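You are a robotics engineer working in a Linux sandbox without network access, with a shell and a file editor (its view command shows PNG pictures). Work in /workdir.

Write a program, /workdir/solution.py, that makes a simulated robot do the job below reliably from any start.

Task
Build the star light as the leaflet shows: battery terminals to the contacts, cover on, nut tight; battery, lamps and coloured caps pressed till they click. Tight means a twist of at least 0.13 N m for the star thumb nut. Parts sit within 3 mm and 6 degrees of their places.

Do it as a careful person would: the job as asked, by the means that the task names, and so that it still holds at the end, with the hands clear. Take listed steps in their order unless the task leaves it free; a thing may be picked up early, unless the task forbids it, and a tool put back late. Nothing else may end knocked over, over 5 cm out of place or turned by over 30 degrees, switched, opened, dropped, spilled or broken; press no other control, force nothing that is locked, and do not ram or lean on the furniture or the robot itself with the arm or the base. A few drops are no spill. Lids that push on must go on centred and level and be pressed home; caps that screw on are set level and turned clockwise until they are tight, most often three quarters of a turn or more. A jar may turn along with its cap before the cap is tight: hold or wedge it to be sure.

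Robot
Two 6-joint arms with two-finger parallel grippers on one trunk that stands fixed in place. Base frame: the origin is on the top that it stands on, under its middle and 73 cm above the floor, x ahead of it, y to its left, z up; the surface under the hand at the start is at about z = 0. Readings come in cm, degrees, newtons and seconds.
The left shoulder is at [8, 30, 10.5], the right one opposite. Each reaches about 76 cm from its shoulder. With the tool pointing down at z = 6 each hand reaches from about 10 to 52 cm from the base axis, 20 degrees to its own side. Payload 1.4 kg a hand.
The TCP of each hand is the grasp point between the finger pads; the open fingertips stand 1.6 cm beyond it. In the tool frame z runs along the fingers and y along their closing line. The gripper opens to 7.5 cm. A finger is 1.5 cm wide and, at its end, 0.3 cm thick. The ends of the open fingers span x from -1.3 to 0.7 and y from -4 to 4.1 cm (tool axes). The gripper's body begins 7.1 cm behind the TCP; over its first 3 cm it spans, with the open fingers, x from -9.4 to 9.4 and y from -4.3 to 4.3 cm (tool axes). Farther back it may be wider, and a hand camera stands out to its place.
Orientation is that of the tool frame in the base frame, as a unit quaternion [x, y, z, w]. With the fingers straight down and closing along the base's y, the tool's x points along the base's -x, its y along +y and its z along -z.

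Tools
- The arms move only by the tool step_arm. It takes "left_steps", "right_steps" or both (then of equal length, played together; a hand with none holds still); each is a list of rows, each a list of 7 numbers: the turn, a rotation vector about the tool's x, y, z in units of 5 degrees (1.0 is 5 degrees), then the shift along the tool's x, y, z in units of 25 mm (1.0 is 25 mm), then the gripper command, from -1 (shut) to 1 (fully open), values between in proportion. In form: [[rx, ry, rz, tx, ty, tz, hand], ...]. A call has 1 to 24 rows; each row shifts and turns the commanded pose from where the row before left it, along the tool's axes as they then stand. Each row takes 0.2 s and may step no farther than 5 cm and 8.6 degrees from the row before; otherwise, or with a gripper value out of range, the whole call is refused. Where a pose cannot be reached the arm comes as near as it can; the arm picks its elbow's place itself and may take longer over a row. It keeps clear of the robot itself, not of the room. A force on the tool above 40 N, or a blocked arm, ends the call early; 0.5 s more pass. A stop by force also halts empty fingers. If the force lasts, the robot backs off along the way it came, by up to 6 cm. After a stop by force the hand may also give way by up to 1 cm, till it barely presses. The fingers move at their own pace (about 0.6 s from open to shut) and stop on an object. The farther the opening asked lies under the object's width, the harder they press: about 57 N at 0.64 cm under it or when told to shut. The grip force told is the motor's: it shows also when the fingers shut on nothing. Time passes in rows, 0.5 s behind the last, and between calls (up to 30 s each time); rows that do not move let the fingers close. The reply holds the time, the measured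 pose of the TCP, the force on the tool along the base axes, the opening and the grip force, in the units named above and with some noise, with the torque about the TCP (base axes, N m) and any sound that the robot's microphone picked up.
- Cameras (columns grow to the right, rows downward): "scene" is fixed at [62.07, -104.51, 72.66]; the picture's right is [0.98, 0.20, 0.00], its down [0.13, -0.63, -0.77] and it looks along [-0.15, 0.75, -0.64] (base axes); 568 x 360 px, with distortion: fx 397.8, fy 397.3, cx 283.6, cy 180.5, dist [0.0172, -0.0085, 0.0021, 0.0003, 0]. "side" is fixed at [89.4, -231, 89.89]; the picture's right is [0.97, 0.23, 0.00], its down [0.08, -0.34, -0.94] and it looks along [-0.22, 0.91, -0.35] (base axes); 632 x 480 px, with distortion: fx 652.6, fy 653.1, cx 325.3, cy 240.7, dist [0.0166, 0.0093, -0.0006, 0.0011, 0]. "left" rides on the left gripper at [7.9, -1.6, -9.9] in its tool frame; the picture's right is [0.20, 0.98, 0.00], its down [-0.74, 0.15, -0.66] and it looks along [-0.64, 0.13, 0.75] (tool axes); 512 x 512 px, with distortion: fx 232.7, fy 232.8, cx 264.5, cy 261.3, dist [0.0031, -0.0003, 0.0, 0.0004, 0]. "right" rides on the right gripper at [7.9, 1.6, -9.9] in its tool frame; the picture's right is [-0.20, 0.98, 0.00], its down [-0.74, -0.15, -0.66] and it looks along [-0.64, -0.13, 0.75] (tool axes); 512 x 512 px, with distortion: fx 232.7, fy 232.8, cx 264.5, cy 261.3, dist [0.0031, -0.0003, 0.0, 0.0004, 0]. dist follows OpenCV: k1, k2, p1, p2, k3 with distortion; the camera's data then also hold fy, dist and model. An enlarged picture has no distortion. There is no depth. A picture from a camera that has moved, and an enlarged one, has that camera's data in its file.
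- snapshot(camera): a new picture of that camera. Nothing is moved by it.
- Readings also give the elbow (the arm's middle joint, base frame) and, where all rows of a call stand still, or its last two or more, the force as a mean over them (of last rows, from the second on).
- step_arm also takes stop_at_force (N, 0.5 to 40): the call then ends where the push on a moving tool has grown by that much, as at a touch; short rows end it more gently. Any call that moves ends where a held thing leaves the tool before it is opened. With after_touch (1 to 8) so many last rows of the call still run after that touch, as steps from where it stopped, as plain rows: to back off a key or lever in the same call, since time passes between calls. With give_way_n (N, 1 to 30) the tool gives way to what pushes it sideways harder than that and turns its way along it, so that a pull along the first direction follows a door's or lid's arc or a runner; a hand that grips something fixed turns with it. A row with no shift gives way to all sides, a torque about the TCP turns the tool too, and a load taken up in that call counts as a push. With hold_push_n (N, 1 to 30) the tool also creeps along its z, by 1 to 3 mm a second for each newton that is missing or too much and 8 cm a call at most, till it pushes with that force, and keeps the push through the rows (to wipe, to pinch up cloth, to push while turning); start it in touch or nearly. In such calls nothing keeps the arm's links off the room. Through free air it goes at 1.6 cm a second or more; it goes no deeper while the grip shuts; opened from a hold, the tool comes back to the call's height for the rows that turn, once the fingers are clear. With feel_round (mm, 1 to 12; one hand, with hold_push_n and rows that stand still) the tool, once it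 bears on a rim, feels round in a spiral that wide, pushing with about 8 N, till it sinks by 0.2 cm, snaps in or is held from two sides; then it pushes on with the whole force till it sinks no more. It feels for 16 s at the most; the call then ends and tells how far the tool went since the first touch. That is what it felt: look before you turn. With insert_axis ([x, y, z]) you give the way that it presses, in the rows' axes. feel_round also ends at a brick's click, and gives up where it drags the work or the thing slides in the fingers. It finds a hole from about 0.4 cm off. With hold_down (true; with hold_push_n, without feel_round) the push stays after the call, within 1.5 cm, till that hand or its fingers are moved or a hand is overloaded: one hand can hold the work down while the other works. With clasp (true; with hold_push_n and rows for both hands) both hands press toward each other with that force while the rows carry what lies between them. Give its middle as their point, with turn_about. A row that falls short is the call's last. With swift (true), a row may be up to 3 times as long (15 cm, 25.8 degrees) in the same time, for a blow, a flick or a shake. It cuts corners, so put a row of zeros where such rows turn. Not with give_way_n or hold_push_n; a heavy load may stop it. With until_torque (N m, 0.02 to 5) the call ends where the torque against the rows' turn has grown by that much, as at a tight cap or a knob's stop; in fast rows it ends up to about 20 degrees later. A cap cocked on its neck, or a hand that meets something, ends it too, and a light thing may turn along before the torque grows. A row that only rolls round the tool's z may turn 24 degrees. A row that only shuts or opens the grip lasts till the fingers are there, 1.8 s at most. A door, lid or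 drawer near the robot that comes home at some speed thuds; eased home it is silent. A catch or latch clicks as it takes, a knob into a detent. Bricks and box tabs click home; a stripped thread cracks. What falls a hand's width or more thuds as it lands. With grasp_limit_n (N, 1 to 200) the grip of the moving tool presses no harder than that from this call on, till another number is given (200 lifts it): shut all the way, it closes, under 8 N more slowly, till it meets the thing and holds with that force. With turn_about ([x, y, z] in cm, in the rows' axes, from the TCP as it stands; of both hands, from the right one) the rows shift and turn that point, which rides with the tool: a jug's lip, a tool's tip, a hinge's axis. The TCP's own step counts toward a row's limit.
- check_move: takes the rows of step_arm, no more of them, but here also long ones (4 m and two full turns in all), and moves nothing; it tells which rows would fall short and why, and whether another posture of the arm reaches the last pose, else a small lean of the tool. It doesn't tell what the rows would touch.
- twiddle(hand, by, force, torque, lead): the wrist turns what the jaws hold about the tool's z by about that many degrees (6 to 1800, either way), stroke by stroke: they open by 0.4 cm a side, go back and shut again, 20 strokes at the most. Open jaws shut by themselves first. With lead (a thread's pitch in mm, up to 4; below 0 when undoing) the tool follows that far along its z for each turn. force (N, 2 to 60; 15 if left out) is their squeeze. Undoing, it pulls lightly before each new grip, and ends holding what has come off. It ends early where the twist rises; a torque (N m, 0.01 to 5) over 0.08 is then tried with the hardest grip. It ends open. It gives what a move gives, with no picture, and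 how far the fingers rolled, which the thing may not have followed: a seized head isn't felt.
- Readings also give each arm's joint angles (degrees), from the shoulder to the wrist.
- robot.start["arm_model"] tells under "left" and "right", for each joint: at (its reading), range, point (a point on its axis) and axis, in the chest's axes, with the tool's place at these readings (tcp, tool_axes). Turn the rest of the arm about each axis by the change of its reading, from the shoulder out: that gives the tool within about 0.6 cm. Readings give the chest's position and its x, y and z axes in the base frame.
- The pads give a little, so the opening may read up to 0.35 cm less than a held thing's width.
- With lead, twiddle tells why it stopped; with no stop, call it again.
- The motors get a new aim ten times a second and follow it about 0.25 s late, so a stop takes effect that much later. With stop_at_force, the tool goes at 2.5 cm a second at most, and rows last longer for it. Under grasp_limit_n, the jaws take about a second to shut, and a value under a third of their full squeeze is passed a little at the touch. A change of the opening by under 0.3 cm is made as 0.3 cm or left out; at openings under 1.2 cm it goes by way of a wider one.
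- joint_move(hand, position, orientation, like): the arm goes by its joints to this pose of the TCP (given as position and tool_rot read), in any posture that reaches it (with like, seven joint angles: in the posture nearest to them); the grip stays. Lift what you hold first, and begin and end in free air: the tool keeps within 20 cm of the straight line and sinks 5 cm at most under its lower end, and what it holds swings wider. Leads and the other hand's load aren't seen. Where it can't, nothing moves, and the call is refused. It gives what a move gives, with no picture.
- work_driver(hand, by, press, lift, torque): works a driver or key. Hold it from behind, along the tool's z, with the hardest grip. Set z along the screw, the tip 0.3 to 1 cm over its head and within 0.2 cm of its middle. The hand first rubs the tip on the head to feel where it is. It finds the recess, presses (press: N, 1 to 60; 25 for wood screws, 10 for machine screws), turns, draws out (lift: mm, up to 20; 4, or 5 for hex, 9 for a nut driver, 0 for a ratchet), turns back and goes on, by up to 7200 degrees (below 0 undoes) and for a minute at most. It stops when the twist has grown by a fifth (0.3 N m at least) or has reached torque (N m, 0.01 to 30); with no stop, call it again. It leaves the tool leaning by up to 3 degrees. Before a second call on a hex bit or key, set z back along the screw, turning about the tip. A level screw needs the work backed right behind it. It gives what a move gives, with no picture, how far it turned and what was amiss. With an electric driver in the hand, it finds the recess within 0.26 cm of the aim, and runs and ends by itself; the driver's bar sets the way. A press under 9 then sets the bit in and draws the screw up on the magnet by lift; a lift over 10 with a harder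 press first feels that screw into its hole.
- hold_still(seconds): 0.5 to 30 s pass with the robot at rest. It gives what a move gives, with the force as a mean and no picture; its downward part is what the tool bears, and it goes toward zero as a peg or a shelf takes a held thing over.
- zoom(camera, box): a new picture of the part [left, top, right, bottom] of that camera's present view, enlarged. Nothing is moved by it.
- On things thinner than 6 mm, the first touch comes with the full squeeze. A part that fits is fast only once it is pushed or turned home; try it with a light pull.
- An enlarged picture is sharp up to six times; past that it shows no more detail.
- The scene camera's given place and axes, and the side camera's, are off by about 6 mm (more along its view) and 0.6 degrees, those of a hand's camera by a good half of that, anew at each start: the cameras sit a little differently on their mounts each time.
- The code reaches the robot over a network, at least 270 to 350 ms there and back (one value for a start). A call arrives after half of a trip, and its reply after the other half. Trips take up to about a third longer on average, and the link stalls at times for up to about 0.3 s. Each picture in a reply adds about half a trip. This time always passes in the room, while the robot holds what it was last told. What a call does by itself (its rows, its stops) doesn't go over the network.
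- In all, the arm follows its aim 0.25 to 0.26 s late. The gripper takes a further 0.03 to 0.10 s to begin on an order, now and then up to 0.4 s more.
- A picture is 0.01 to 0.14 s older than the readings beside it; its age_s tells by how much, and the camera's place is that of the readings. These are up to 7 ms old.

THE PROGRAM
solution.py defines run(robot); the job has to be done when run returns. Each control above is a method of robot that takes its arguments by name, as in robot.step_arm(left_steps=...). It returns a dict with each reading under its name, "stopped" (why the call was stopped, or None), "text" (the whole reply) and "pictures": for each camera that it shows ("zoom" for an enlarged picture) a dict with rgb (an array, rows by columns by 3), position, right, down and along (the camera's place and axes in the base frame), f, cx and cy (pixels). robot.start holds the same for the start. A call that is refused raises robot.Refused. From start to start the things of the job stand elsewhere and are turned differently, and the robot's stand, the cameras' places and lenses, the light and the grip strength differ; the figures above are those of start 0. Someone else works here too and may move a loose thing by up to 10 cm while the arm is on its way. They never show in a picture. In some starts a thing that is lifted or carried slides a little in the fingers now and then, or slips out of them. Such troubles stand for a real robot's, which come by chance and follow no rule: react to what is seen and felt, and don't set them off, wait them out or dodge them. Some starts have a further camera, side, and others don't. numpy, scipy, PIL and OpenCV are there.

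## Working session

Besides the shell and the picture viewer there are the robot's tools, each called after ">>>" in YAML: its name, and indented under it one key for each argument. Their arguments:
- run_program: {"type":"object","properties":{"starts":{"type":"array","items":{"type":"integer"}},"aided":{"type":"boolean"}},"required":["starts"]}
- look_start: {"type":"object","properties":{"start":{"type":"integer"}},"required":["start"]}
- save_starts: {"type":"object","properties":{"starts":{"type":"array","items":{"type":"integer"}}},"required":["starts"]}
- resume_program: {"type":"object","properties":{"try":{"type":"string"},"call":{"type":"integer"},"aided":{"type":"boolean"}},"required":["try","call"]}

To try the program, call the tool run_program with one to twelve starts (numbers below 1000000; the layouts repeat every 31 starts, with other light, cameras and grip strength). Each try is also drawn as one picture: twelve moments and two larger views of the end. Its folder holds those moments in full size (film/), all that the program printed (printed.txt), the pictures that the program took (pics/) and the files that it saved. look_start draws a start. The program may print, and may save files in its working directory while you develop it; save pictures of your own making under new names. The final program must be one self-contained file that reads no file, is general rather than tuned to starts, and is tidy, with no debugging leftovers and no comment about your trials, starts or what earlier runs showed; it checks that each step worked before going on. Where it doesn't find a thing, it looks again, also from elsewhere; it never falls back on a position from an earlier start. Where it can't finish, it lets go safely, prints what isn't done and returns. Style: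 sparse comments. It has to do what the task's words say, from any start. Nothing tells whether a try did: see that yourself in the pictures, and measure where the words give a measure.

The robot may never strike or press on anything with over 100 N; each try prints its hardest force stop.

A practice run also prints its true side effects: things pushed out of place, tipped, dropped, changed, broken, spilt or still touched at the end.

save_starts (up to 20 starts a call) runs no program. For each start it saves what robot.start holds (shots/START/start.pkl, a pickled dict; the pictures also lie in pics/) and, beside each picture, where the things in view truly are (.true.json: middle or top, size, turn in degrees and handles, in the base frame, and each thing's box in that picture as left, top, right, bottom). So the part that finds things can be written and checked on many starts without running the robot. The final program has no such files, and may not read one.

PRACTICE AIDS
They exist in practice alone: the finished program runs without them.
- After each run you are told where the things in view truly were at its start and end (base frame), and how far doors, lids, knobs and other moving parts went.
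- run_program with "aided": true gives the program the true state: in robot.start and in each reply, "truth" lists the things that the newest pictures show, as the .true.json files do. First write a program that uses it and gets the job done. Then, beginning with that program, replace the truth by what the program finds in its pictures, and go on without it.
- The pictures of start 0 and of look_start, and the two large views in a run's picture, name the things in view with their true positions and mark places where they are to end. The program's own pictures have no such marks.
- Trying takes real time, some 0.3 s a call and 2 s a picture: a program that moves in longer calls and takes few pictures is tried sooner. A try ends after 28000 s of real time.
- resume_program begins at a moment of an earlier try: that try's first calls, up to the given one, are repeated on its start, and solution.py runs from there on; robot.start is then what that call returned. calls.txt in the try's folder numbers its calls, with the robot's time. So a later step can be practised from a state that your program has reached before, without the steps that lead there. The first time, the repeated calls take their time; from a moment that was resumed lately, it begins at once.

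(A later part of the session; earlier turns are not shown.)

```bash
cd /workdir; cat src/d_space.py src/e_arm.py src/f_parts.py
```

```text
# -------------------------------------------------------------- free space

CELL, CORNER, CELLS = 0.2, np.array([-70.0, -70.0]), np.array([700, 600])
# Room kept free behind the board for the leaflet and the things that stand beside it.
KEEP_OUT = Body([Solid(np.vstack([box(-5, 45, 19.5, 50, 0, 0.1), box(-5, 45, 29.5, 50, 32, 32.1)]), None, False),
                 Solid(box(-34, -17, 25, 50, 0, 14.5), None, False),
                 Solid(box(-17, -4, 25.5, 50, 0, 9.5), None, False)])
# The robot's mast and the arms' feet, in the base frame.
STAND = Body([Solid(lathe([(4.7, 0), (4.7, 3.6)]), GREY, False),
              Solid(np.vstack([lathe([(3.3, 0), (3.3, 9)]), lathe([(2.5, 45)], (-10, 0))]), BLACK, False)]
             + [Solid(piece + (6, y, 0), BLACK, False) for y in (30, -30)
                for piece in (box(-4, 4, -10.2, 10.2, 0, 1), lathe([(5, 0), (5, 16)]))])


def stamp(heights, body):
    back = inv(body.T)
    for solid in body.solids:
        corners = (apply(body.T, solid.points)[:, :2] - CORNER) / CELL
        low, high = (np.clip(c, 0, CELLS).astype(int) for c in (corners.min(0), corners.max(0) + 2))
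        xs, ys = ((np.arange(low[k], high[k]) * CELL + CORNER[k]).astype(np.float32) for k in (0, 1))
        top, bottom = (np.full((len(xs), len(ys)), v, np.float32) for v in (np.inf, -np.inf))
        for a, b, c, d in (solid.planes @ back).astype(np.float32):
            level = -(a * xs[:, None] + b * ys + d) / (c if abs(c) > 1e-4 else 1e-4)
            top, bottom = (top, np.maximum(bottom, level)) if c < -1e-4 else (np.minimum(top, level), bottom)
        patch = heights[low[0]:high[0], low[1]:high[1]]
        patch[:] = np.where(top >= bottom, np.maximum(patch, top), patch)
    return heights


def lookup(heights, points):
    cells = np.rint((np.nan_to_num(points[..., :2]) - CORNER) / CELL).astype(int)
    return heights[np.clip(cells[..., 0], 0, CELLS[0] - 1), np.clip(cells[..., 1], 0, CELLS[1] - 1)]


def skin(points, spacing):
    """Points spread over the convex hull of some corners, the corners among them."""
    corners = np.asarray(points, float)
    cloud = [corners]
    for a, b, c in corners[ConvexHull(corners).simplices]:
        n = int(max(norm(b - a), norm(c - a), norm(c - b)) / spacing * 2) + 1
        u, v = grid(range(n + 1), range(n + 1)) / n
        cloud.append((a + u[:, None] * (b - a) + v[:, None] * (c - a))[u + v <= 1.001])
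    cloud = np.vstack(cloud)
    first = np.unique(np.rint(cloud / spacing), axis=0, return_index=True)[1]
    return np.vstack([corners, cloud[first[first >= len(corners)]]])


BLADE, ROOT = (skin(piece, spacing) for piece, spacing in zip(finger_points(1, 0), (0.45, 1.4)))
HOUSING = np.vstack([skin(piece, 1.8) for piece in (
    box(-9.5, 0.7, -4.4, 4.4, -9, -6.9), lathe([(3.4, -18), (3.4, -9)], (-4.4, 0), 8),
    apply(pose(rot(Z, 11.5) @ rot(Y, -41), (7.9, 1.6, -9.9)), box(-1.1, 1.1, -1.1, 1.1, -2.1, 0.1)),
    [*box(7, 8, 1, 2, -11, -10), *box(-2, -1, 0.5, 1.5, -16, -14)])])


def on_fingers(T, points, gap):
    """Some points of each finger, for tool poses and openings."""
    half = (np.asarray(gap) / 2)[..., None, None] * T[..., None, :3, 1]
    return np.concatenate([apply(T, points) + half, apply(T, points * (1, -1, 1)) - half], -2)


class Space:
    """A height map of all that stands on the table; the hand has to stay above it."""

    def __init__(self, ground, bodies):
        self.heights, self.layers = ground.copy(), {}
        for body in bodies:
            stamp(self.heights, body)

    def room(self, points, margin):
        """The least height of each set of points over what lies within the margin of them."""
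        size = 2 * int(round(margin / CELL)) + 1
        if size not in self.layers:
            shape = cv2.MORPH_ELLIPSE if size < 20 else cv2.MORPH_RECT
            self.layers[size] = cv2.dilate(self.heights, cv2.getStructuringElement(shape, (size, size)))
        return (points[..., 2] - lookup(self.layers[size], points)).min(-1, initial=np.inf)

    def hand_rooms(self, T, width, opening, margin):
        """The room under the gripper's body and under its fingers, as they close from `opening` over a width."""
        body = np.minimum(self.room(apply(T, HOUSING), margin + 0.8),
                          self.room(on_fingers(T, ROOT, width + opening / 2), margin + 0.6 + opening / 4))
        gaps = {0, opening}
        return body - 0.2, np.min([self.room(on_fingers(T, BLADE, width + gap), margin) for gap in gaps], 0)

    def link_room(self, joints):
        share = np.linspace(0, 1, 6)[:, None]
        forearm = joints[..., :1, :] * (1 - share) + joints[..., 1:2, :] * share
        return self.room(np.concatenate([forearm, joints[..., 2:, :]], -2), 4.4) - 4.5
# --------------------------------------------------------------------- arm

FULL_OPEN, GIVE = 7.5, 0.027


class Arm:
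    """One arm. Its poses and joint angles are the true ones, in the kit's frame, as far as calibrated."""

    def __init__(self, robot, side):
        self.robot, self.side, self.reply = robot, side, robot.start
        self.base = np.array([6, 30 if side == "left" else -30, 10.5])
        self.told_mount = inv(self.told) @ camera_pose(robot.start["pictures"][side])
        self.kit, self.mount, self.flex = np.eye(4), self.told_mount, np.zeros((2, 6))
        self.opening, self.heard, self.gain = self.width, "", np.ones(3)

    def reading(self, name):
        return np.array(self.reply[f"{self.side}_{name}"], float)

    @property
    def told(self):
        return pose(Rotation.from_quat(self.reading("tool_rot")).as_matrix(), self.reading("position"))

    @property
    def width(self):
        return float(self.reading("grip_width"))

    @property
    def q(self):
        return self.true_joints(self.told)

    @property
    def T(self):
        return self.tool(self.q)

    def true_joints(self, told):
        return bent(inverse(self.base, told, stretch=True), self.flex)

    def motor_joints(self, q):
        guess = 2 * q - bent(q, self.flex)
        return guess + q - bent(guess, self.flex)

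    def tool(self, q):
        return inv(self.kit) @ forward(self.base, q)[0]

    def links(self, q):
        return apply(inv(self.kit), forward(self.base, q)[1])

    def joints(self, T, stretch=False):
        return inverse(self.base, self.kit @ T, stretch)

    def leeway(self, q):
        return leeway(2 * q - bent(q, self.flex))

    def line(self, A, B):
        return self.joints(blend(A, B, np.linspace(0, 1, int(norm(B[:3, 3] - A[:3, 3]) / 0.5) + 3)), True)

    def raised(self, T, height, up=Z):
        """Postures from a pose upwards, the tool leaning outwards as far as the joints need it."""
        across = rot(Z, self.joints(T, True)[0] - heading(self.kit[:3, 0])) @ Y
        heights = np.linspace(0, height, int(height / 0.5) + 2)
        q = self.joints(pose(rot(across, -np.arange(50.0)) @ T[:3, :3], T[:3, 3] + heights[:, None, None] * up), True)
        slack = np.minimum(self.leeway(q), min(self.leeway(q[0, 0]), 0.5) - 0.05)
        return q[np.arange(len(q)), slack.round(2).argmax(1)]

    def call(self, control, **arguments):
        reply = getattr(self.robot, control)(**arguments)
        self.heard += str(reply.get("heard", ""))
        return reply

    def send(self, steps, **options):
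        """Plays steps (shift and turn in the tool's axes); returns why they were stopped, if they were."""
        grip = float(np.clip(2 * self.opening / FULL_OPEN - 1, -1, 1))
        rows = [[*map(float, np.r_[step[3:] / 5, step[:3] / 2.5]), grip] for step in np.asarray(steps, float)]
        for first in range(0, len(rows), 24):
            self.reply = self.call("step_arm", **{f"{self.side}_steps": rows[first:first + 24]}, **options)
            if stopped := self.reply.get("stopped"):
                return stopped
        return None

    def follow(self, path, speed=4.4, **options):
        """Follows a path of joint angles from where the arm is, easing in and out; speed in cm a row."""
        path = self.motor_joints(np.vstack([self.q, path]))
        poses = forward(self.base, path)[0]
        steps = untwist(inv(poses[:-1]) @ poses[1:])
        time = np.r_[0, np.cumsum(np.maximum(norm(steps[:, :3]) / speed, norm(steps[:, 3:]) / 7.8) + 1e-6)]
        n = int(np.ceil(time[-1] + min(time[-1], 1.7)))
        pace = np.minimum(np.minimum(np.arange(1, n + 1), np.arange(n, 0, -1)) / 2.5, 1)
        marks = np.r_[0, np.cumsum(pace)] / pace.sum() * time[-1]
        poses = forward(self.base, np.array([np.interp(marks, time, a) for a in path.T]).T)[0]
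        return self.send(untwist(inv(poses[:-1]) @ poses[1:]), **options)

    def go(self, T, speed=2.0, **options):
        return self.follow(self.line(self.T, T)[1:], speed, **options)

    def aim(self, T, point, **options):
        """Takes a point of the tool to where it is at the pose T; a turn within the wrist's play is left out."""
        now = self.T
        if norm(untwist(inv(now) @ T)[3:]) < 1.3:
            T = pose(now[:3, :3], apply(T, point) - now[:3, :3] @ point)
        return self.go(T, **options)

    def miss(self, T, point):
        return apply(self.T, point) - apply(T, point)

    def set_opening(self, opening, **options):
        self.opening = opening
        return self.send(np.zeros((1, 6)), **options)

    def push(self, force, rows=6, **options):
        """Presses straight down, however the tool is tilted."""
        down = [float(c) for c in -self.T[2, :3]]
        return self.send(np.zeros((rows, 6)), hold_push_n=force, insert_axis=down, **options)

    def height_over(self, T, point):
        """How far a point of the tool stands above its place at the pose T, allowing for the arm's give."""
        return self.miss(T, point)[2] + GIVE * max(self.reading("ft_force")[2], 0)

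    def view(self, picture):
        view = View(picture, self.gain)
        view.told = view.T @ inv(self.told_mount)
        tool = self.tool(self.true_joints(view.told))
        view.T, view.hand = tool @ self.mount, [Body(hand_solids(self.width), tool)]
        return view

    def snapshot(self):
        return self.view(self.call("snapshot", camera=self.side)["pictures"][self.side])

    def zoom(self, point, span):
        """An enlarged picture of about `span` cm round a point."""
        whole = self.robot.start["pictures"][self.side]
        local = apply(inv(self.T @ self.mount), point)
        size, depth = np.array(whole["rgb"].shape[1::-1]), max(local[2], 1.0)
        half = np.clip(whole["f"] * span / depth / 2, size.min() / 12, size.min() / 2)
        middle = np.clip(local[:2] / depth * whole["f"] + (whole["cx"], whole["cy"]), half, size - half)
        corners = [int(c) for c in np.r_[middle - half, middle - half] + np.array([0, 0, 2, 2]) * int(half)]
        return self.view(self.call("zoom", camera=self.side, box=corners)["pictures"]["zoom"])


class Calibration:
    """Finds the joints' offsets and sag, the camera's mount and the kit's pose from pictures of the kit."""

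    SAG = np.array([0, 0.01, 0.011, 0.036, 0.04, 0])
    SPREAD = np.r_[1.5, 1, 1.5, 2.5, 2.5, 2, SAG / 2 + 1e-4, [0.5] * 3, [0.4] * 3, 3, 3, 0.5, 0.6, 0.6, 3]
    NOISE = np.array([0.06] * 3 + [0.13] * 3)

    def __init__(self, arm, kit):
        self.arm, self.sights, self.mat, self.x = arm, [], [], np.zeros(24)
        self.first = arm.kit = pose(rot(Z, heading(kit[:3, 0])), (*kit[:2, 3], 0))

    def add(self, view, others=()):
        """Learns from a picture if it shows enough of the kit, and corrects that picture's pose."""
        if len(self.sights) < 3:
            sigma, reaches = [1, 1, 1, 3, 3, 3], (60, 40, 24, 12, 6, 4, 3)
        else:
            sigma, reaches = [0.25] * 3 + [0.5] * 3, (12, 6, 4, 3)
        fit = Fit(KIT, [view], list(others), sigma, view.T, reaches)
        if fit.support < 0.45 or fit.count < 120:
            return False
        cover = np.linalg.inv(fit.information + 1e-3 * np.eye(6)) + np.diag(self.NOISE ** 2)
        told = inverse(self.arm.base, view.told, stretch=True)
        self.sights.append((told, inv(fit.T) @ view.T, np.linalg.cholesky(np.linalg.inv(cover))))
        self.x = least_squares(self.errors, self.x, loss="soft_l1", f_scale=2).x
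        self.arm.flex, self.arm.mount, self.arm.kit = self.unpack(self.x)
        view.move(inv(fit.T))
        if len(self.sights) <= 6:
            self.mat.extend(mat_colours(view) / self.arm.gain)
            self.arm.gain = MAT / np.median(self.mat, axis=0) if len(self.mat) > 50 else self.arm.gain
        return True

    def unpack(self, x):
        x = x * self.SPREAD
        return (x[:6], self.SAG + x[6:12]), self.arm.told_mount @ twist(x[12:18]), self.first @ twist(x[18:])

    def errors(self, x):
        flex, mount, kit = self.unpack(x)
        told, seen, weights = (np.array(column) for column in zip(*self.sights))
        errors = untwist(inv(forward(self.arm.base, bent(told, flex))[0] @ mount) @ kit @ seen)
        return np.r_[np.einsum("ni,nij->nj", errors, weights).ravel(), x]
# ------------------------------------------------------------------- parts

class Kind:
    """A sort of part: shape, main colours, and the ways it can lie, each with the turnings-over it then needs."""

    def __init__(self, name, solids, colours, rests, squeeze, is_round=True):
        self.name, self.shape, self.colours, self.is_round = name, Body(solids), colours, is_round
        self.rests, self.squeeze = [(rot(axis, angle), turns) for axis, angle, turns in rests], squeeze
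        self.spins = pose(rot(Z, np.arange(0, 360, 10))) if is_round else np.eye(4)[None]
        self.skin = np.vstack([skin(solid.points, 0.5) for solid in solids])
        self.radius = norm(self.shape.points).max()
        self.grips, self.widths, self.grip_costs = np.zeros((0, 4, 4)), np.zeros(0), np.zeros(0)

    def add_grips(self, closings, depths, heights=(None,), cost=0.0):
        """Tool poses, in the part's frame, that close along a direction.

        The pads meet it `depth` beyond the TCP, at a height on its z or else where it is widest.
        """
        for closing, (i, height), (j, depth) in itertools.product(closings, enumerate(heights), enumerate(depths)):
            extent = self.shape.points @ closing
            touched = [self.shape.points[np.abs(extent - end) < 0.02].mean(0) for end in (extent.min(), extent.max())]
            middle = np.mean(touched, 0) if height is None else height * Z
            angles = np.r_[0:360:15, 130, 140, 220, 230] if cost == 0 else np.r_[0:360:15]
            angles = angles[:1] if self.is_round and abs(closing[2]) > 0.99 else angles
            frame = swing(Y, closing) if closing[1] > -0.99 else rot(Z, 180)
            self.grips = np.vstack([self.grips, pose(frame @ rot(Y, angles), middle) @ shift(z=-depth)])
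            self.widths = np.r_[self.widths, np.full(len(angles), np.ptp(extent))]
            self.grip_costs = np.r_[self.grip_costs, np.full(len(angles), cost + 0.4 * i + 0.8 * j)]
        return self

    def add_places(self, points, entry, tip):
        """Its places on the star, how far above them it first meets the star, and the point of it that leads."""
        self.places, self.entry, self.tip = [shift(*point) for point in points], entry, np.array(tip, float)
        return self

    def lying(self, R, xy, ground):
        """The pose in which the part, turned so, comes to bear on the ground."""
        points = self.skin @ R.T + (*xy, 0)
        return pose(R, (*xy, (lookup(ground, points) - points[:, 2]).max()))


def askew(directions, axes, angle):
    return [rot(axis, sign * angle) @ d for d in directions for axis in axes for sign in (1, -1)]


LAMP = (Kind("lamp", lamp_solids(), [COLLAR, CREAM], [(Y, 90, 0)], 25)
        .add_grips([Y], [1.15, 1.35], [0.1]).add_grips([Z, -Z], [1.1, 1.3], cost=4)
        .add_grips(askew([Y], [X], 15), [1.15], [0], 4).add_grips(askew([Y], [X], 30), [1.15], [0], 8)
        .add_grips(askew([Z, -Z], [X], 22), [1.15], cost=7)
        .add_places([(*polar(SOCKET_RING, a), SOCKET_TOP + 0.51) for a in SOCKETS.values()], 1.0, (0, 0, -1.4)))
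NUT = (Kind("nut", nut_solids(), [BRASS, (245, 230, 125), (140, 100, 30)], [(Y, 0, 0), (Y, 90, 1)], 25)
       .add_grips([Y], [1.15, 1.4]).add_grips([Z, -Z], [0.8], cost=3).add_grips(askew([Y], [X], 15), [1.4], cost=5)
       .add_places([(STUD_X, 0, FLOOR + 3.0)], 0.9, (0, 0, -0.7)))
BATTERY = (Kind("battery", battery_solids(), [NAVY, (100, 145, 190)], [(X, 0, 0), (X, 90, 1), (X, -90, 1)], 35, False)
           .add_grips([Y, -Y], [1.3, 1.6], [0]).add_grips([X, -X, Z, -Z], [1.2], cost=2)
           .add_grips(askew([Y, -Y], [X, Z], 18), [1.3], cost=5)
           .add_places([(-0.93, 0, FLOOR + 0.86)], 0.5, (0, 0, -0.8)))
COVER = (Kind("cover", cover_solids(), [TEAL], [(X, 0, 0)], 25, False)
         .add_grips([Y, -Y], [1.3, 1.8]).add_grips(askew([Y, -Y], [X, Z], 18), [1.3], cost=5)
         .add_grips(askew([Y, -Y], [X], 32), [1.3], cost=8)
         .add_places([(0, 0, FLOOR + 1.15)], 1.1, (STUD_X, 0, 1)))
CAPS = {name: Kind(f"{name} cap", cap_solids(colour), [colour], [(Y, 90, 0), (Y, 0, 0), (Y, 180, 1)], 20)
        .add_grips([Y], [0.5, 1.1], [0.1, -0.7, -1.4]).add_grips([Z, -Z], [-0.4], cost=5)
        .add_grips(askew([Y], [X], 15), [0.7], [-0.4], 4).add_grips(askew([Y], [X], 30), [0.5], [-0.4], 8)
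        .add_grips(askew([Y], [X], 46) + askew([Y], [X], 60) + askew([Y], [X], 73), [0.7], cost=5)
        .add_places([(*polar(SOCKET_RING, SOCKETS[name]), FLOOR + 2.26)], 1.2, (0, 0, -2.2))
        for name, colour in CAP_COLOURS.items()}


class Part:
    def __init__(self, kind):
        self.kind, self.body, self.in_hand, self.last_seen = kind, None, None, None
        self.place, self.fitted, self.failures = None, False, 0

    def put(self, T):
        flip = rot(X, 180 * (self.kind is NUT and T[2, 2] < 0))
        self.body, self.last_seen = self.kind.shape.at(T @ pose(flip)), T[:3, 3]


def terrain(ground, xy, radius):
    """The usual height under a disc, and the way downhill if there is a step in it."""
    a = np.arange(40) * 2.4
    around = radius * np.sqrt(np.arange(40) / 39)[:, None] * np.c_[np.cos(a), np.sin(a)]
    heights = lookup(ground, xy + around)
    downhill = unit(np.r_[(heights.mean() - heights) @ around, 0]) if np.ptp(heights) > 0.3 else None
    return float(np.median(heights)), downhill


def rated(fit, kind, views, others):
    agreement = np.mean([likeness(kind.shape.at(fit.T), view, others)[1] for view in views] or 0)
    fit.kind, fit.merit = kind, (fit.support * agreement) ** 0.5
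    return fit


def refit(kind, T, views, others, ground, reaches=(12, 6, 4, 3), spread=0.5, turn=12.0, scale=22):
    """Fits a part that lies on the ground near the pose T."""
    views = [crop for view in views if (crop := view.crop(T[:3, 3], 2 * kind.radius + 5, scale))]
    level = terrain(ground, T[:2, 3], kind.radius)[1] is None
    height, lean = (0.04, 0.7) if level else (0.2, 10.0)
    fit = Fit(kind.shape.at(T), views, others, [spread, spread, height, lean, lean, turn],
              reaches=reaches, slack=0.06, step=4)
    return rated(fit, kind, views, others)


def identify(kind, view, point, others, ground):
    """The best of all ways in which a part may lie where the view shows a point."""
    scale, pixel, fits = 31 / kind.radius ** 0.8, view.project(point), []
    level, downhill = terrain(ground, point[:2], kind.radius + 0.3)
    leans = [np.eye(3)] if downhill is None else rot(np.cross(Z, downhill), np.array([0, 20, 48]))
    for (rest, _), lean in itertools.product(kind.rests, leans):
        for yaw in [0] if kind.is_round and abs(rest[2, 2]) > 0.9 else range(0, 360, 30):
            R = lean @ rot(Z, yaw) @ rest
            low = level - (kind.skin @ R[2]).min()
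            T = kind.lying(R, view.onto(pixel, low)[0, :2], ground)
            T[:3, 3] = view.onto(pixel, min(T[2, 3], low + 0.5))[0]
            fits.append(refit(kind, T, [view], others, ground, (20, 10, 5, 3), 0.25 * kind.radius + 0.2, 15, scale))
    fits.sort(key=lambda fit: -fit.merit)
    return max((refit(kind, fit.T, [view], others, ground, (10, 5, 4, 3), 0.2, 6, 1.5 * scale) for fit in fits[:6]),
               key=lambda fit: fit.merit)


def candidates(view, kinds, others, ground):
    """Patches of the parts' colours that nothing known accounts for: kind and place, likeliest first."""
    coarse = grid(*(np.arange(1.5, n, 4) for n in view.size[::-1])).T[:, ::-1]
    expected = cast([KEEP_OUT] + others + view.hand, view.T[:3, 3], view.rays(coarse))[1]

    def where(*colours):
        mask = np.any([(expected == colour).all(1) for colour in colours], 0).reshape(-1, (view.size[0] + 2) // 4)
        return cv2.resize(mask.astype(np.uint8), tuple(view.size), interpolation=cv2.INTER_NEAREST)

    def grown(mask):
        return cv2.dilate(mask, np.ones((7, 7))).astype(bool)

    smooth = cv2.GaussianBlur(view.rgb, (0, 0), 1)
    tones, table, found = tone(smooth), where(MAT, WOOD, WHITE) & ~grown(where(GOLD)), []
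    as_ground = np.min([misfit(tones, colour, 0.7, 1.2) for colour in (MAT, WOOD, (165, 135, 85), BLACK, WHITE)], 0)
    for kind in kinds:
        off = np.min([misfit(tones, colour, 0.85, 1.3) for colour in kind.colours], 0)
        if kind is LAMP:
            palest = smooth.min(-1)
            pale = cv2.morphologyEx(palest, cv2.MORPH_TOPHAT, np.ones((31, 31)))
            beside_dark = cv2.erode(smooth[..., 0], np.ones((21, 21))) < 175
            mask = (pale > 25) & (palest > 140) & (off < 0.04) & beside_dark & ~grown(where(WHITE, GREY))
            off = 0.1 - pale / 1000
        else:
            mask = off < np.minimum(as_ground, 0.08)
        mask = cv2.morphologyEx(mask.astype(np.uint8) & table, cv2.MORPH_OPEN, np.ones((3, 3)))
        count, labels, stats, middles = cv2.connectedComponentsWithStats(mask)
        for k in range(1, count):
            point = view.onto(middles[k], BOARD_TOP + kind.radius / 2)[0]
            size = np.log(stats[k, cv2.CC_STAT_AREA] / view.scale(point) ** 2 / (1.3 * kind.radius ** 2))
            longest = stats[k, 2:4].max() / view.scale(point)
            if size > -1.8 and longest < 4 * kind.radius and view.scale(point) > 3.5 and lookup(ground, point) < 5:
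                found.append((abs(size) + 30 * off[labels == k].mean() + 3 * (kind is LAMP), kind, point))
    return [entry[1:] for entry in sorted(found, key=lambda entry: entry[0])]
```

```bash
cd /workdir; cat src/g_bench.py src/h_plan.py src/i_find.py
```

```text
# --------------------------------------------------------- moving and looking

class Trouble(Exception):
    """A step did not go as planned."""


def wrist_turns(azimuth, tilts, sides, rolls):
    """Tool orientations as the wrist makes them: tilted outwards, sideways, and rolled."""
    tilt, side, roll = grid(tilts, sides, rolls)
    return rot(Z, azimuth) @ rot(Y, 180 - tilt) @ rot(X, side) @ rot(Z, roll)


def effort(q, other):
    return (np.abs(q - other) * (1.5, 1.5, 1, 1, 1, 0.8)).max(-1)


class Bench:
    """The working arm and what it knows of the table."""

    def __init__(self, robot):
        self.robot, self.arm = robot, Arm(robot, "right")
        self.parts = [Part(kind) for kind in (BATTERY, COVER, NUT, *[LAMP] * 5, *CAPS.values())]
        self.star, self.ground = STAR, np.zeros(CELLS, np.float32)
        self.held = self.calibration = self.perches = self.lookouts = self.stand = None

    def bodies(self, without=None):
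        return [part.body for part in self.parts if part.body and part is not without and part is not self.held]

    def scenery(self, without=None):
        return [self.star, BOARD, self.stand] + self.bodies(without)

    def space(self, without=None):
        return Space(self.ground, self.bodies(without))

    def azimuth(self, point):
        return heading(point - apply(inv(self.arm.kit), self.arm.base))

    def clear(self, q, space, margin):
        """Which of these postures keep the margin, with the load, from all that stands about."""
        arm, good = self.arm, self.arm.leeway(q) > -2.5
        T = arm.tool(q[good])
        rooms = space.hand_rooms(T, max(arm.opening, arm.width), 0, margin)
        free = (np.minimum(*rooms) > margin) & (space.link_room(arm.links(q[good])) > 0)
        if self.held:
            free &= space.room(apply(T @ self.held.in_hand, self.held.kind.skin), margin) > margin
        good[good] = free
        return good

    def route(self, T):
        """Up, across and down, as low as is safe."""
        space, up, down = self.space(), self.arm.raised(self.arm.T, 18), self.arm.raised(T, 18)

        def across(a, b):
            return np.linspace(a, b, int(effort(a, b) / 1.5) + 2)

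        for margin in (1.5, 0.6):
            first = [int(self.clear(path, space, margin).argmax()) for path in (up, down)]
            for extra in (0, 3, 6, 10, 16, 24, 36):
                a, b = up[:first[0] + extra + 1], down[:first[1] + extra + 1]
                if self.clear(middle := across(a[-1], b[-1]), space, margin).all():
                    return np.vstack([a, middle, b[::-1]])
            for via in self.perches[np.argsort(effort(self.perches, up[-1]) + effort(self.perches, down[-1]))[:40]]:
                if self.clear(middle := np.vstack([across(up[-1], via), across(via, down[-1])]), space, margin).all():
                    return np.vstack([up, middle, down[::-1]])
        raise Trouble("no free way")

    def travel(self, T):
        if stopped := self.arm.follow(self.route(T)):
            raise Trouble(f"stopped on the way: {stopped}")

    def viewpoints(self, target, distances, steep=50):
        """Free postures from which the hand's camera has the target above the fingers."""
        arm = self.arm
        R = wrist_turns(self.azimuth(target), range(0, 61, 15), range(-48, 49, 16), range(-105, 106, 30))
        ray = arm.mount[:3, :3] @ unit((0, -0.35, 1))
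        R = R[(R @ ray)[:, 2] < -np.sin(steep * DEG)]
        q = arm.joints(np.vstack([pose(R, target - R @ (arm.mount[:3, 3] + d * ray)) for d in distances]))
        q = q[arm.leeway(q) > 3]
        return q[self.clear(q, self.space(), 3.0)]

    def in_sight(self, q, points):
        """For each posture and point, the pixels to a cm at which the camera sees it, or 0."""
        local = apply(inv(self.arm.tool(q) @ self.arm.mount), points)
        u, v = (local[..., k] / np.maximum(local[..., 2], 1e-3) for k in (0, 1))
        free = (np.abs(u) < 0.95) & (v > -1) & (v < -0.15) & (local[..., 2] > 5)
        return free * self.robot.start["pictures"][self.arm.side]["f"] / np.maximum(norm(local), 1)

    def park_other_arm(self):
        arm = Arm(self.robot, "left")
        lifted = arm.raised(arm.T, 11)
        arm.follow(np.vstack([lifted, np.linspace(lifted[-1], (40, 0, 80, 70, 90, 0), 30)]))

    def first_sight_of_kit(self):
        """The kit's rough pose, from a fixed camera or else from the hand's."""
        arm, fixed = self.arm, [name for name in ("scene", "side") if name in self.robot.start["pictures"]]
        T, support = find_kit(View(self.robot.start["pictures"]["scene"]))
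        if support > 0.45:
            return T
        arm.follow(arm.raised(arm.T, 11))
        for q in ((-65, -10, 85, 75, 90, 0), (-20, -10, 70, 80, 50, 100), (15, 0, 65, 80, 50, 100)):
            arm.follow(np.linspace(arm.q, q, 30))
            for name in fixed + [arm.side]:
                T, support = find_kit(View(self.robot.snapshot(camera=name)["pictures"][name]))
                if support > 0.45:
                    return T
        raise Trouble("the star was not found")

    def lay_ground(self):
        self.ground[:], self.stand = 0, STAND.at(inv(self.arm.kit))
        for body in (self.star, BOARD, KEEP_OUT, self.stand):
            stamp(self.ground, body)

    def calibrate(self):
        arm = self.arm
        self.calibration = Calibration(arm, self.first_sight_of_kit())
        self.lay_ground()
        choices = self.perches = self.viewpoints(FLOOR * Z, (27, 34), steep=48)
        taken = []
        for _ in range(12):
            novelty = np.min([norm(choices - q) for q in taken], 0) if taken else 0
            q = choices[np.argmax(novelty - 0.6 * effort(choices, arm.q))]
            self.travel(arm.tool(q))
            taken.append(q)
            self.calibration.add(arm.snapshot())
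            if len(self.calibration.sights) >= 6:
                return self.lay_ground()
        raise Trouble("the star was not seen well enough")
# ---------------------------------------------------------------- planning

# Room left beside the part and round the fingers, and what a tight fit costs.
CLEARANCES = ((1.6, 0.6, 0.0), (1.0, 0.4, 1.0), (0.7, 0.2, 3.0), (0.45, 0.0, 7.0))
STAGES = [(-19, -5), (19, -5), (-22, -10), (22, -10), (0, -12), (-25, -3), (26, -3), (-22, 3), (23, 3), (-28, -9),
          (-16, -2), (16, -2), (0, -22), (-8, -21), (8, -21), (16, -21)]


def way_up(T):
    """Upwards, as nearly as the fingers can slide off a part."""
    return unit(Z - T[..., 2:3, 1] * T[..., :3, 1])


def levelled(kind, P):
    """A round part's pose, spun so that its y lies level."""
    return P @ pose(rot(Z, np.arctan2(P[2, 1], P[2, 0]) / DEG)) if kind.is_round and abs(P[2, 2]) < 0.97 else P


class Choice:
    """For each of some grips on a part at the pose P: the best tool pose, its cost and the opening it allows."""

    def __init__(self, arm, space, kind, P, wanted=None, grips=None, widths=None, roll=None):
        grips, widths = (kind.grips, kind.widths) if grips is None else (grips, widths)
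        T = levelled(kind, P) @ kind.spins @ grips[:, None]
        cost, extra = np.full(T.shape[:2], np.inf), np.zeros(T.shape[:2])
        possible = (T[..., 2, 2] < -0.4) & (np.abs(T[..., 2, 1]) < 0.66)
        at = np.argwhere(possible if wanted is None else possible & wanted[:, None])
        q = arm.joints(T[tuple(at.T)])
        leeway = arm.leeway(q)
        at, q, leeway = (a[leeway > 1.5] for a in (at, q, leeway))
        at, q, leeway = (a[space.link_room(arm.links(q)) > 0] for a in (at, q, leeway))
        poses = T[tuple(at.T)]
        base = 6 * np.abs(poses[:, 2, 1]) + 1.5 * (1 + poses[:, 2, 2]) + (np.maximum(18 - leeway, 0) / 9) ** 2
        base += effort(q, arm.q) / 300 if roll is None else np.abs(q[:, 5] - roll) / 10
        for opening, margin, price in CLEARANCES[::-1]:
            body_room, finger_room = space.hand_rooms(poses, widths[at[:, 0]], opening, margin)
            free = (body_room > 0.1) & (finger_room > 0.1)
            at, poses, base = at[free], poses[free], base[free]
            cost[tuple(at.T)], extra[tuple(at.T)] = base + price + 3 * np.maximum(0.9 - body_room[free], 0), opening
        best = np.arange(len(grips)), cost.argmin(1)
        self.cost, self.T, self.opening = cost[best], T[best], np.minimum(widths + extra[best], FULL_OPEN)
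# ----------------------------------------------------------- finding parts

SPOTS = np.c_[grid(np.arange(-52, 55, 3), np.arange(-33, 24, 3)).T, np.ones(36 * 19)]
SURE = 0.36


class Finder(Bench):
    """Keeps track of where the loose parts lie."""

    def loose(self):
        return [part for part in self.parts if part.body and part.place is None and part is not self.held]

    def missing(self):
        return [part for part in self.parts if not part.body and part is not self.held]

    def close_up(self, kind, point):
        return self.arm.zoom(point, 2 * kind.radius + 5)

    def confirm(self, part):
        """Takes a close look at a part where it was last seen; forgets it if it is gone."""
        kind, others = part.kind, self.scenery(part)
        view = self.close_up(kind, part.body.p)
        fits = [refit(kind, part.body.T, [view], others, self.ground, (24, 12, 6, 4, 3), scale=55 / kind.radius ** 0.7),
                identify(kind, view, part.body.p, others, self.ground)]
        fit = refit(kind, max(fits, key=lambda fit: fit.merit).T, [view], others, self.ground, (6, 4, 3), 0.15, 4,
                    60 / kind.radius ** 0.6)
        log('confirm', kind.name, [round(f.merit, 2) for f in fits], round(fit.merit, 2), untwist(inv(part.body.T) @ fit.T), fit.T[:3, 3], fit.T[2, :3]); dump(view, 'confirm', [kind.shape.at(fit.T)], others)  #DBG
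        part.body = None
        if fit.merit > SURE:
            part.put(fit.T)
        return part.body is not None

    def examine(self, view, focus=None):
        """Checks the known parts against a picture, and looks closely at what may be a missing or moved one."""
        seen = []
        for part in self.loose():
            others = self.scenery(part)
            if view.scale(part.body.p) > 5.5 and likeness(part.body, view, others)[0] > 0.75:
                fit = refit(part.kind, part.body.T, [view], others, self.ground, (10, 5, 3), 0.3, 8, 14)
                if fit.merit > SURE and norm(fit.T[:3, 3] - part.body.p) < 0.7 or self.confirm(part):
                    seen.append(part)
        found, tried = candidates(view, {part.kind for part in self.parts}, self.scenery(), self.ground), []
        for kind, point in found:
            wanted = any(part.kind is kind for part in self.missing()) or focus is not None and norm(point - focus) < 9
            known = any(norm((point - part.body.p)[:2]) < part.kind.radius for part in self.parts if part.body)
            if not wanted or known or any(norm(point - other) < 1 for other in tried):
                continue
            if identify(kind, view, point, self.scenery(), self.ground).merit < 0.25:
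                continue
            tried.append(point)
            close = self.close_up(kind, point)
            fit = max((identify(rival, close, place, self.scenery(), self.ground) for rival, place in found
                       if norm(place - point) < 2.5), key=lambda fit: fit.merit)
            unseen = [part for part in self.missing() + self.loose() if part.kind is fit.kind and part not in seen]
            log('cand', kind.name, point, fit.kind.name, round(fit.merit, 2), len(unseen))  #DBG
            if unseen and fit.merit > SURE + 0.05 * (fit.kind is not LAMP):
                part = min(unseen, key=lambda part: norm(part.body.p - point) if part.body else 0)
                if not part.body or fit.merit > 0.55:
                    part.put(fit.T)
                    seen.append(part)
                    dump(close, 'found', [part.body], self.scenery(part))  #DBG

    def survey(self, enough, looks=16):
        """Looks round, from ever new places, until `enough` holds."""
        arm, times = self.arm, np.zeros(len(SPOTS))
        if self.lookouts is None:
            targets = [np.array([x, y, 1]) for x in (-34, -22, 0, 22, 36) for y in (-16, -4, 8, 16)]
            self.lookouts = np.vstack([self.viewpoints(target, (22, 27, 33), 42) for target in targets])
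        choices = self.lookouts[::len(self.lookouts) // 1500 + 1]
        sight = np.clip((self.in_sight(choices, SPOTS) - 5) / 2, 0, 1)
        steep = unit(apply(arm.tool(choices), arm.mount[:3, 3])[:, None] - SPOTS)[..., 2]
        sight *= np.clip((steep - 0.45) / 0.35, 0, 1)
        for _ in range(looks):
            if enough():
                return
            worth = sum(self.whereabouts(part) for part in self.missing()) * 0.25 ** times
            k = np.argmax(sight @ worth / (150 + effort(choices, arm.q)))
            self.travel(arm.tool(choices[k]))
            view = arm.snapshot()
            if self.star is STAR:
                self.calibration.add(view, self.bodies())
            log('survey', choices[k], [p.kind.name for p in self.missing()])  #DBG
            self.examine(view)
            times += sight[k]
            sight[effort(choices, choices[k]) < 20] = 0

    @staticmethod
    def whereabouts(part):
        """How likely a missing part is to lie at each spot."""
        if part.last_seen is not None:
            weight = 1 / (1 + (norm((SPOTS - part.last_seen)[:, :2]) / 9) ** 4)
        else:
            off_mat = norm(np.maximum(np.abs(SPOTS[:, :2] - (0, 1)) - (34, 16), 0))
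            weight = np.where(np.abs(SPOTS[:, 0]) > 15, 1, 0.15) / (1 + (off_mat / 8) ** 3)
        return weight / weight.sum()
```

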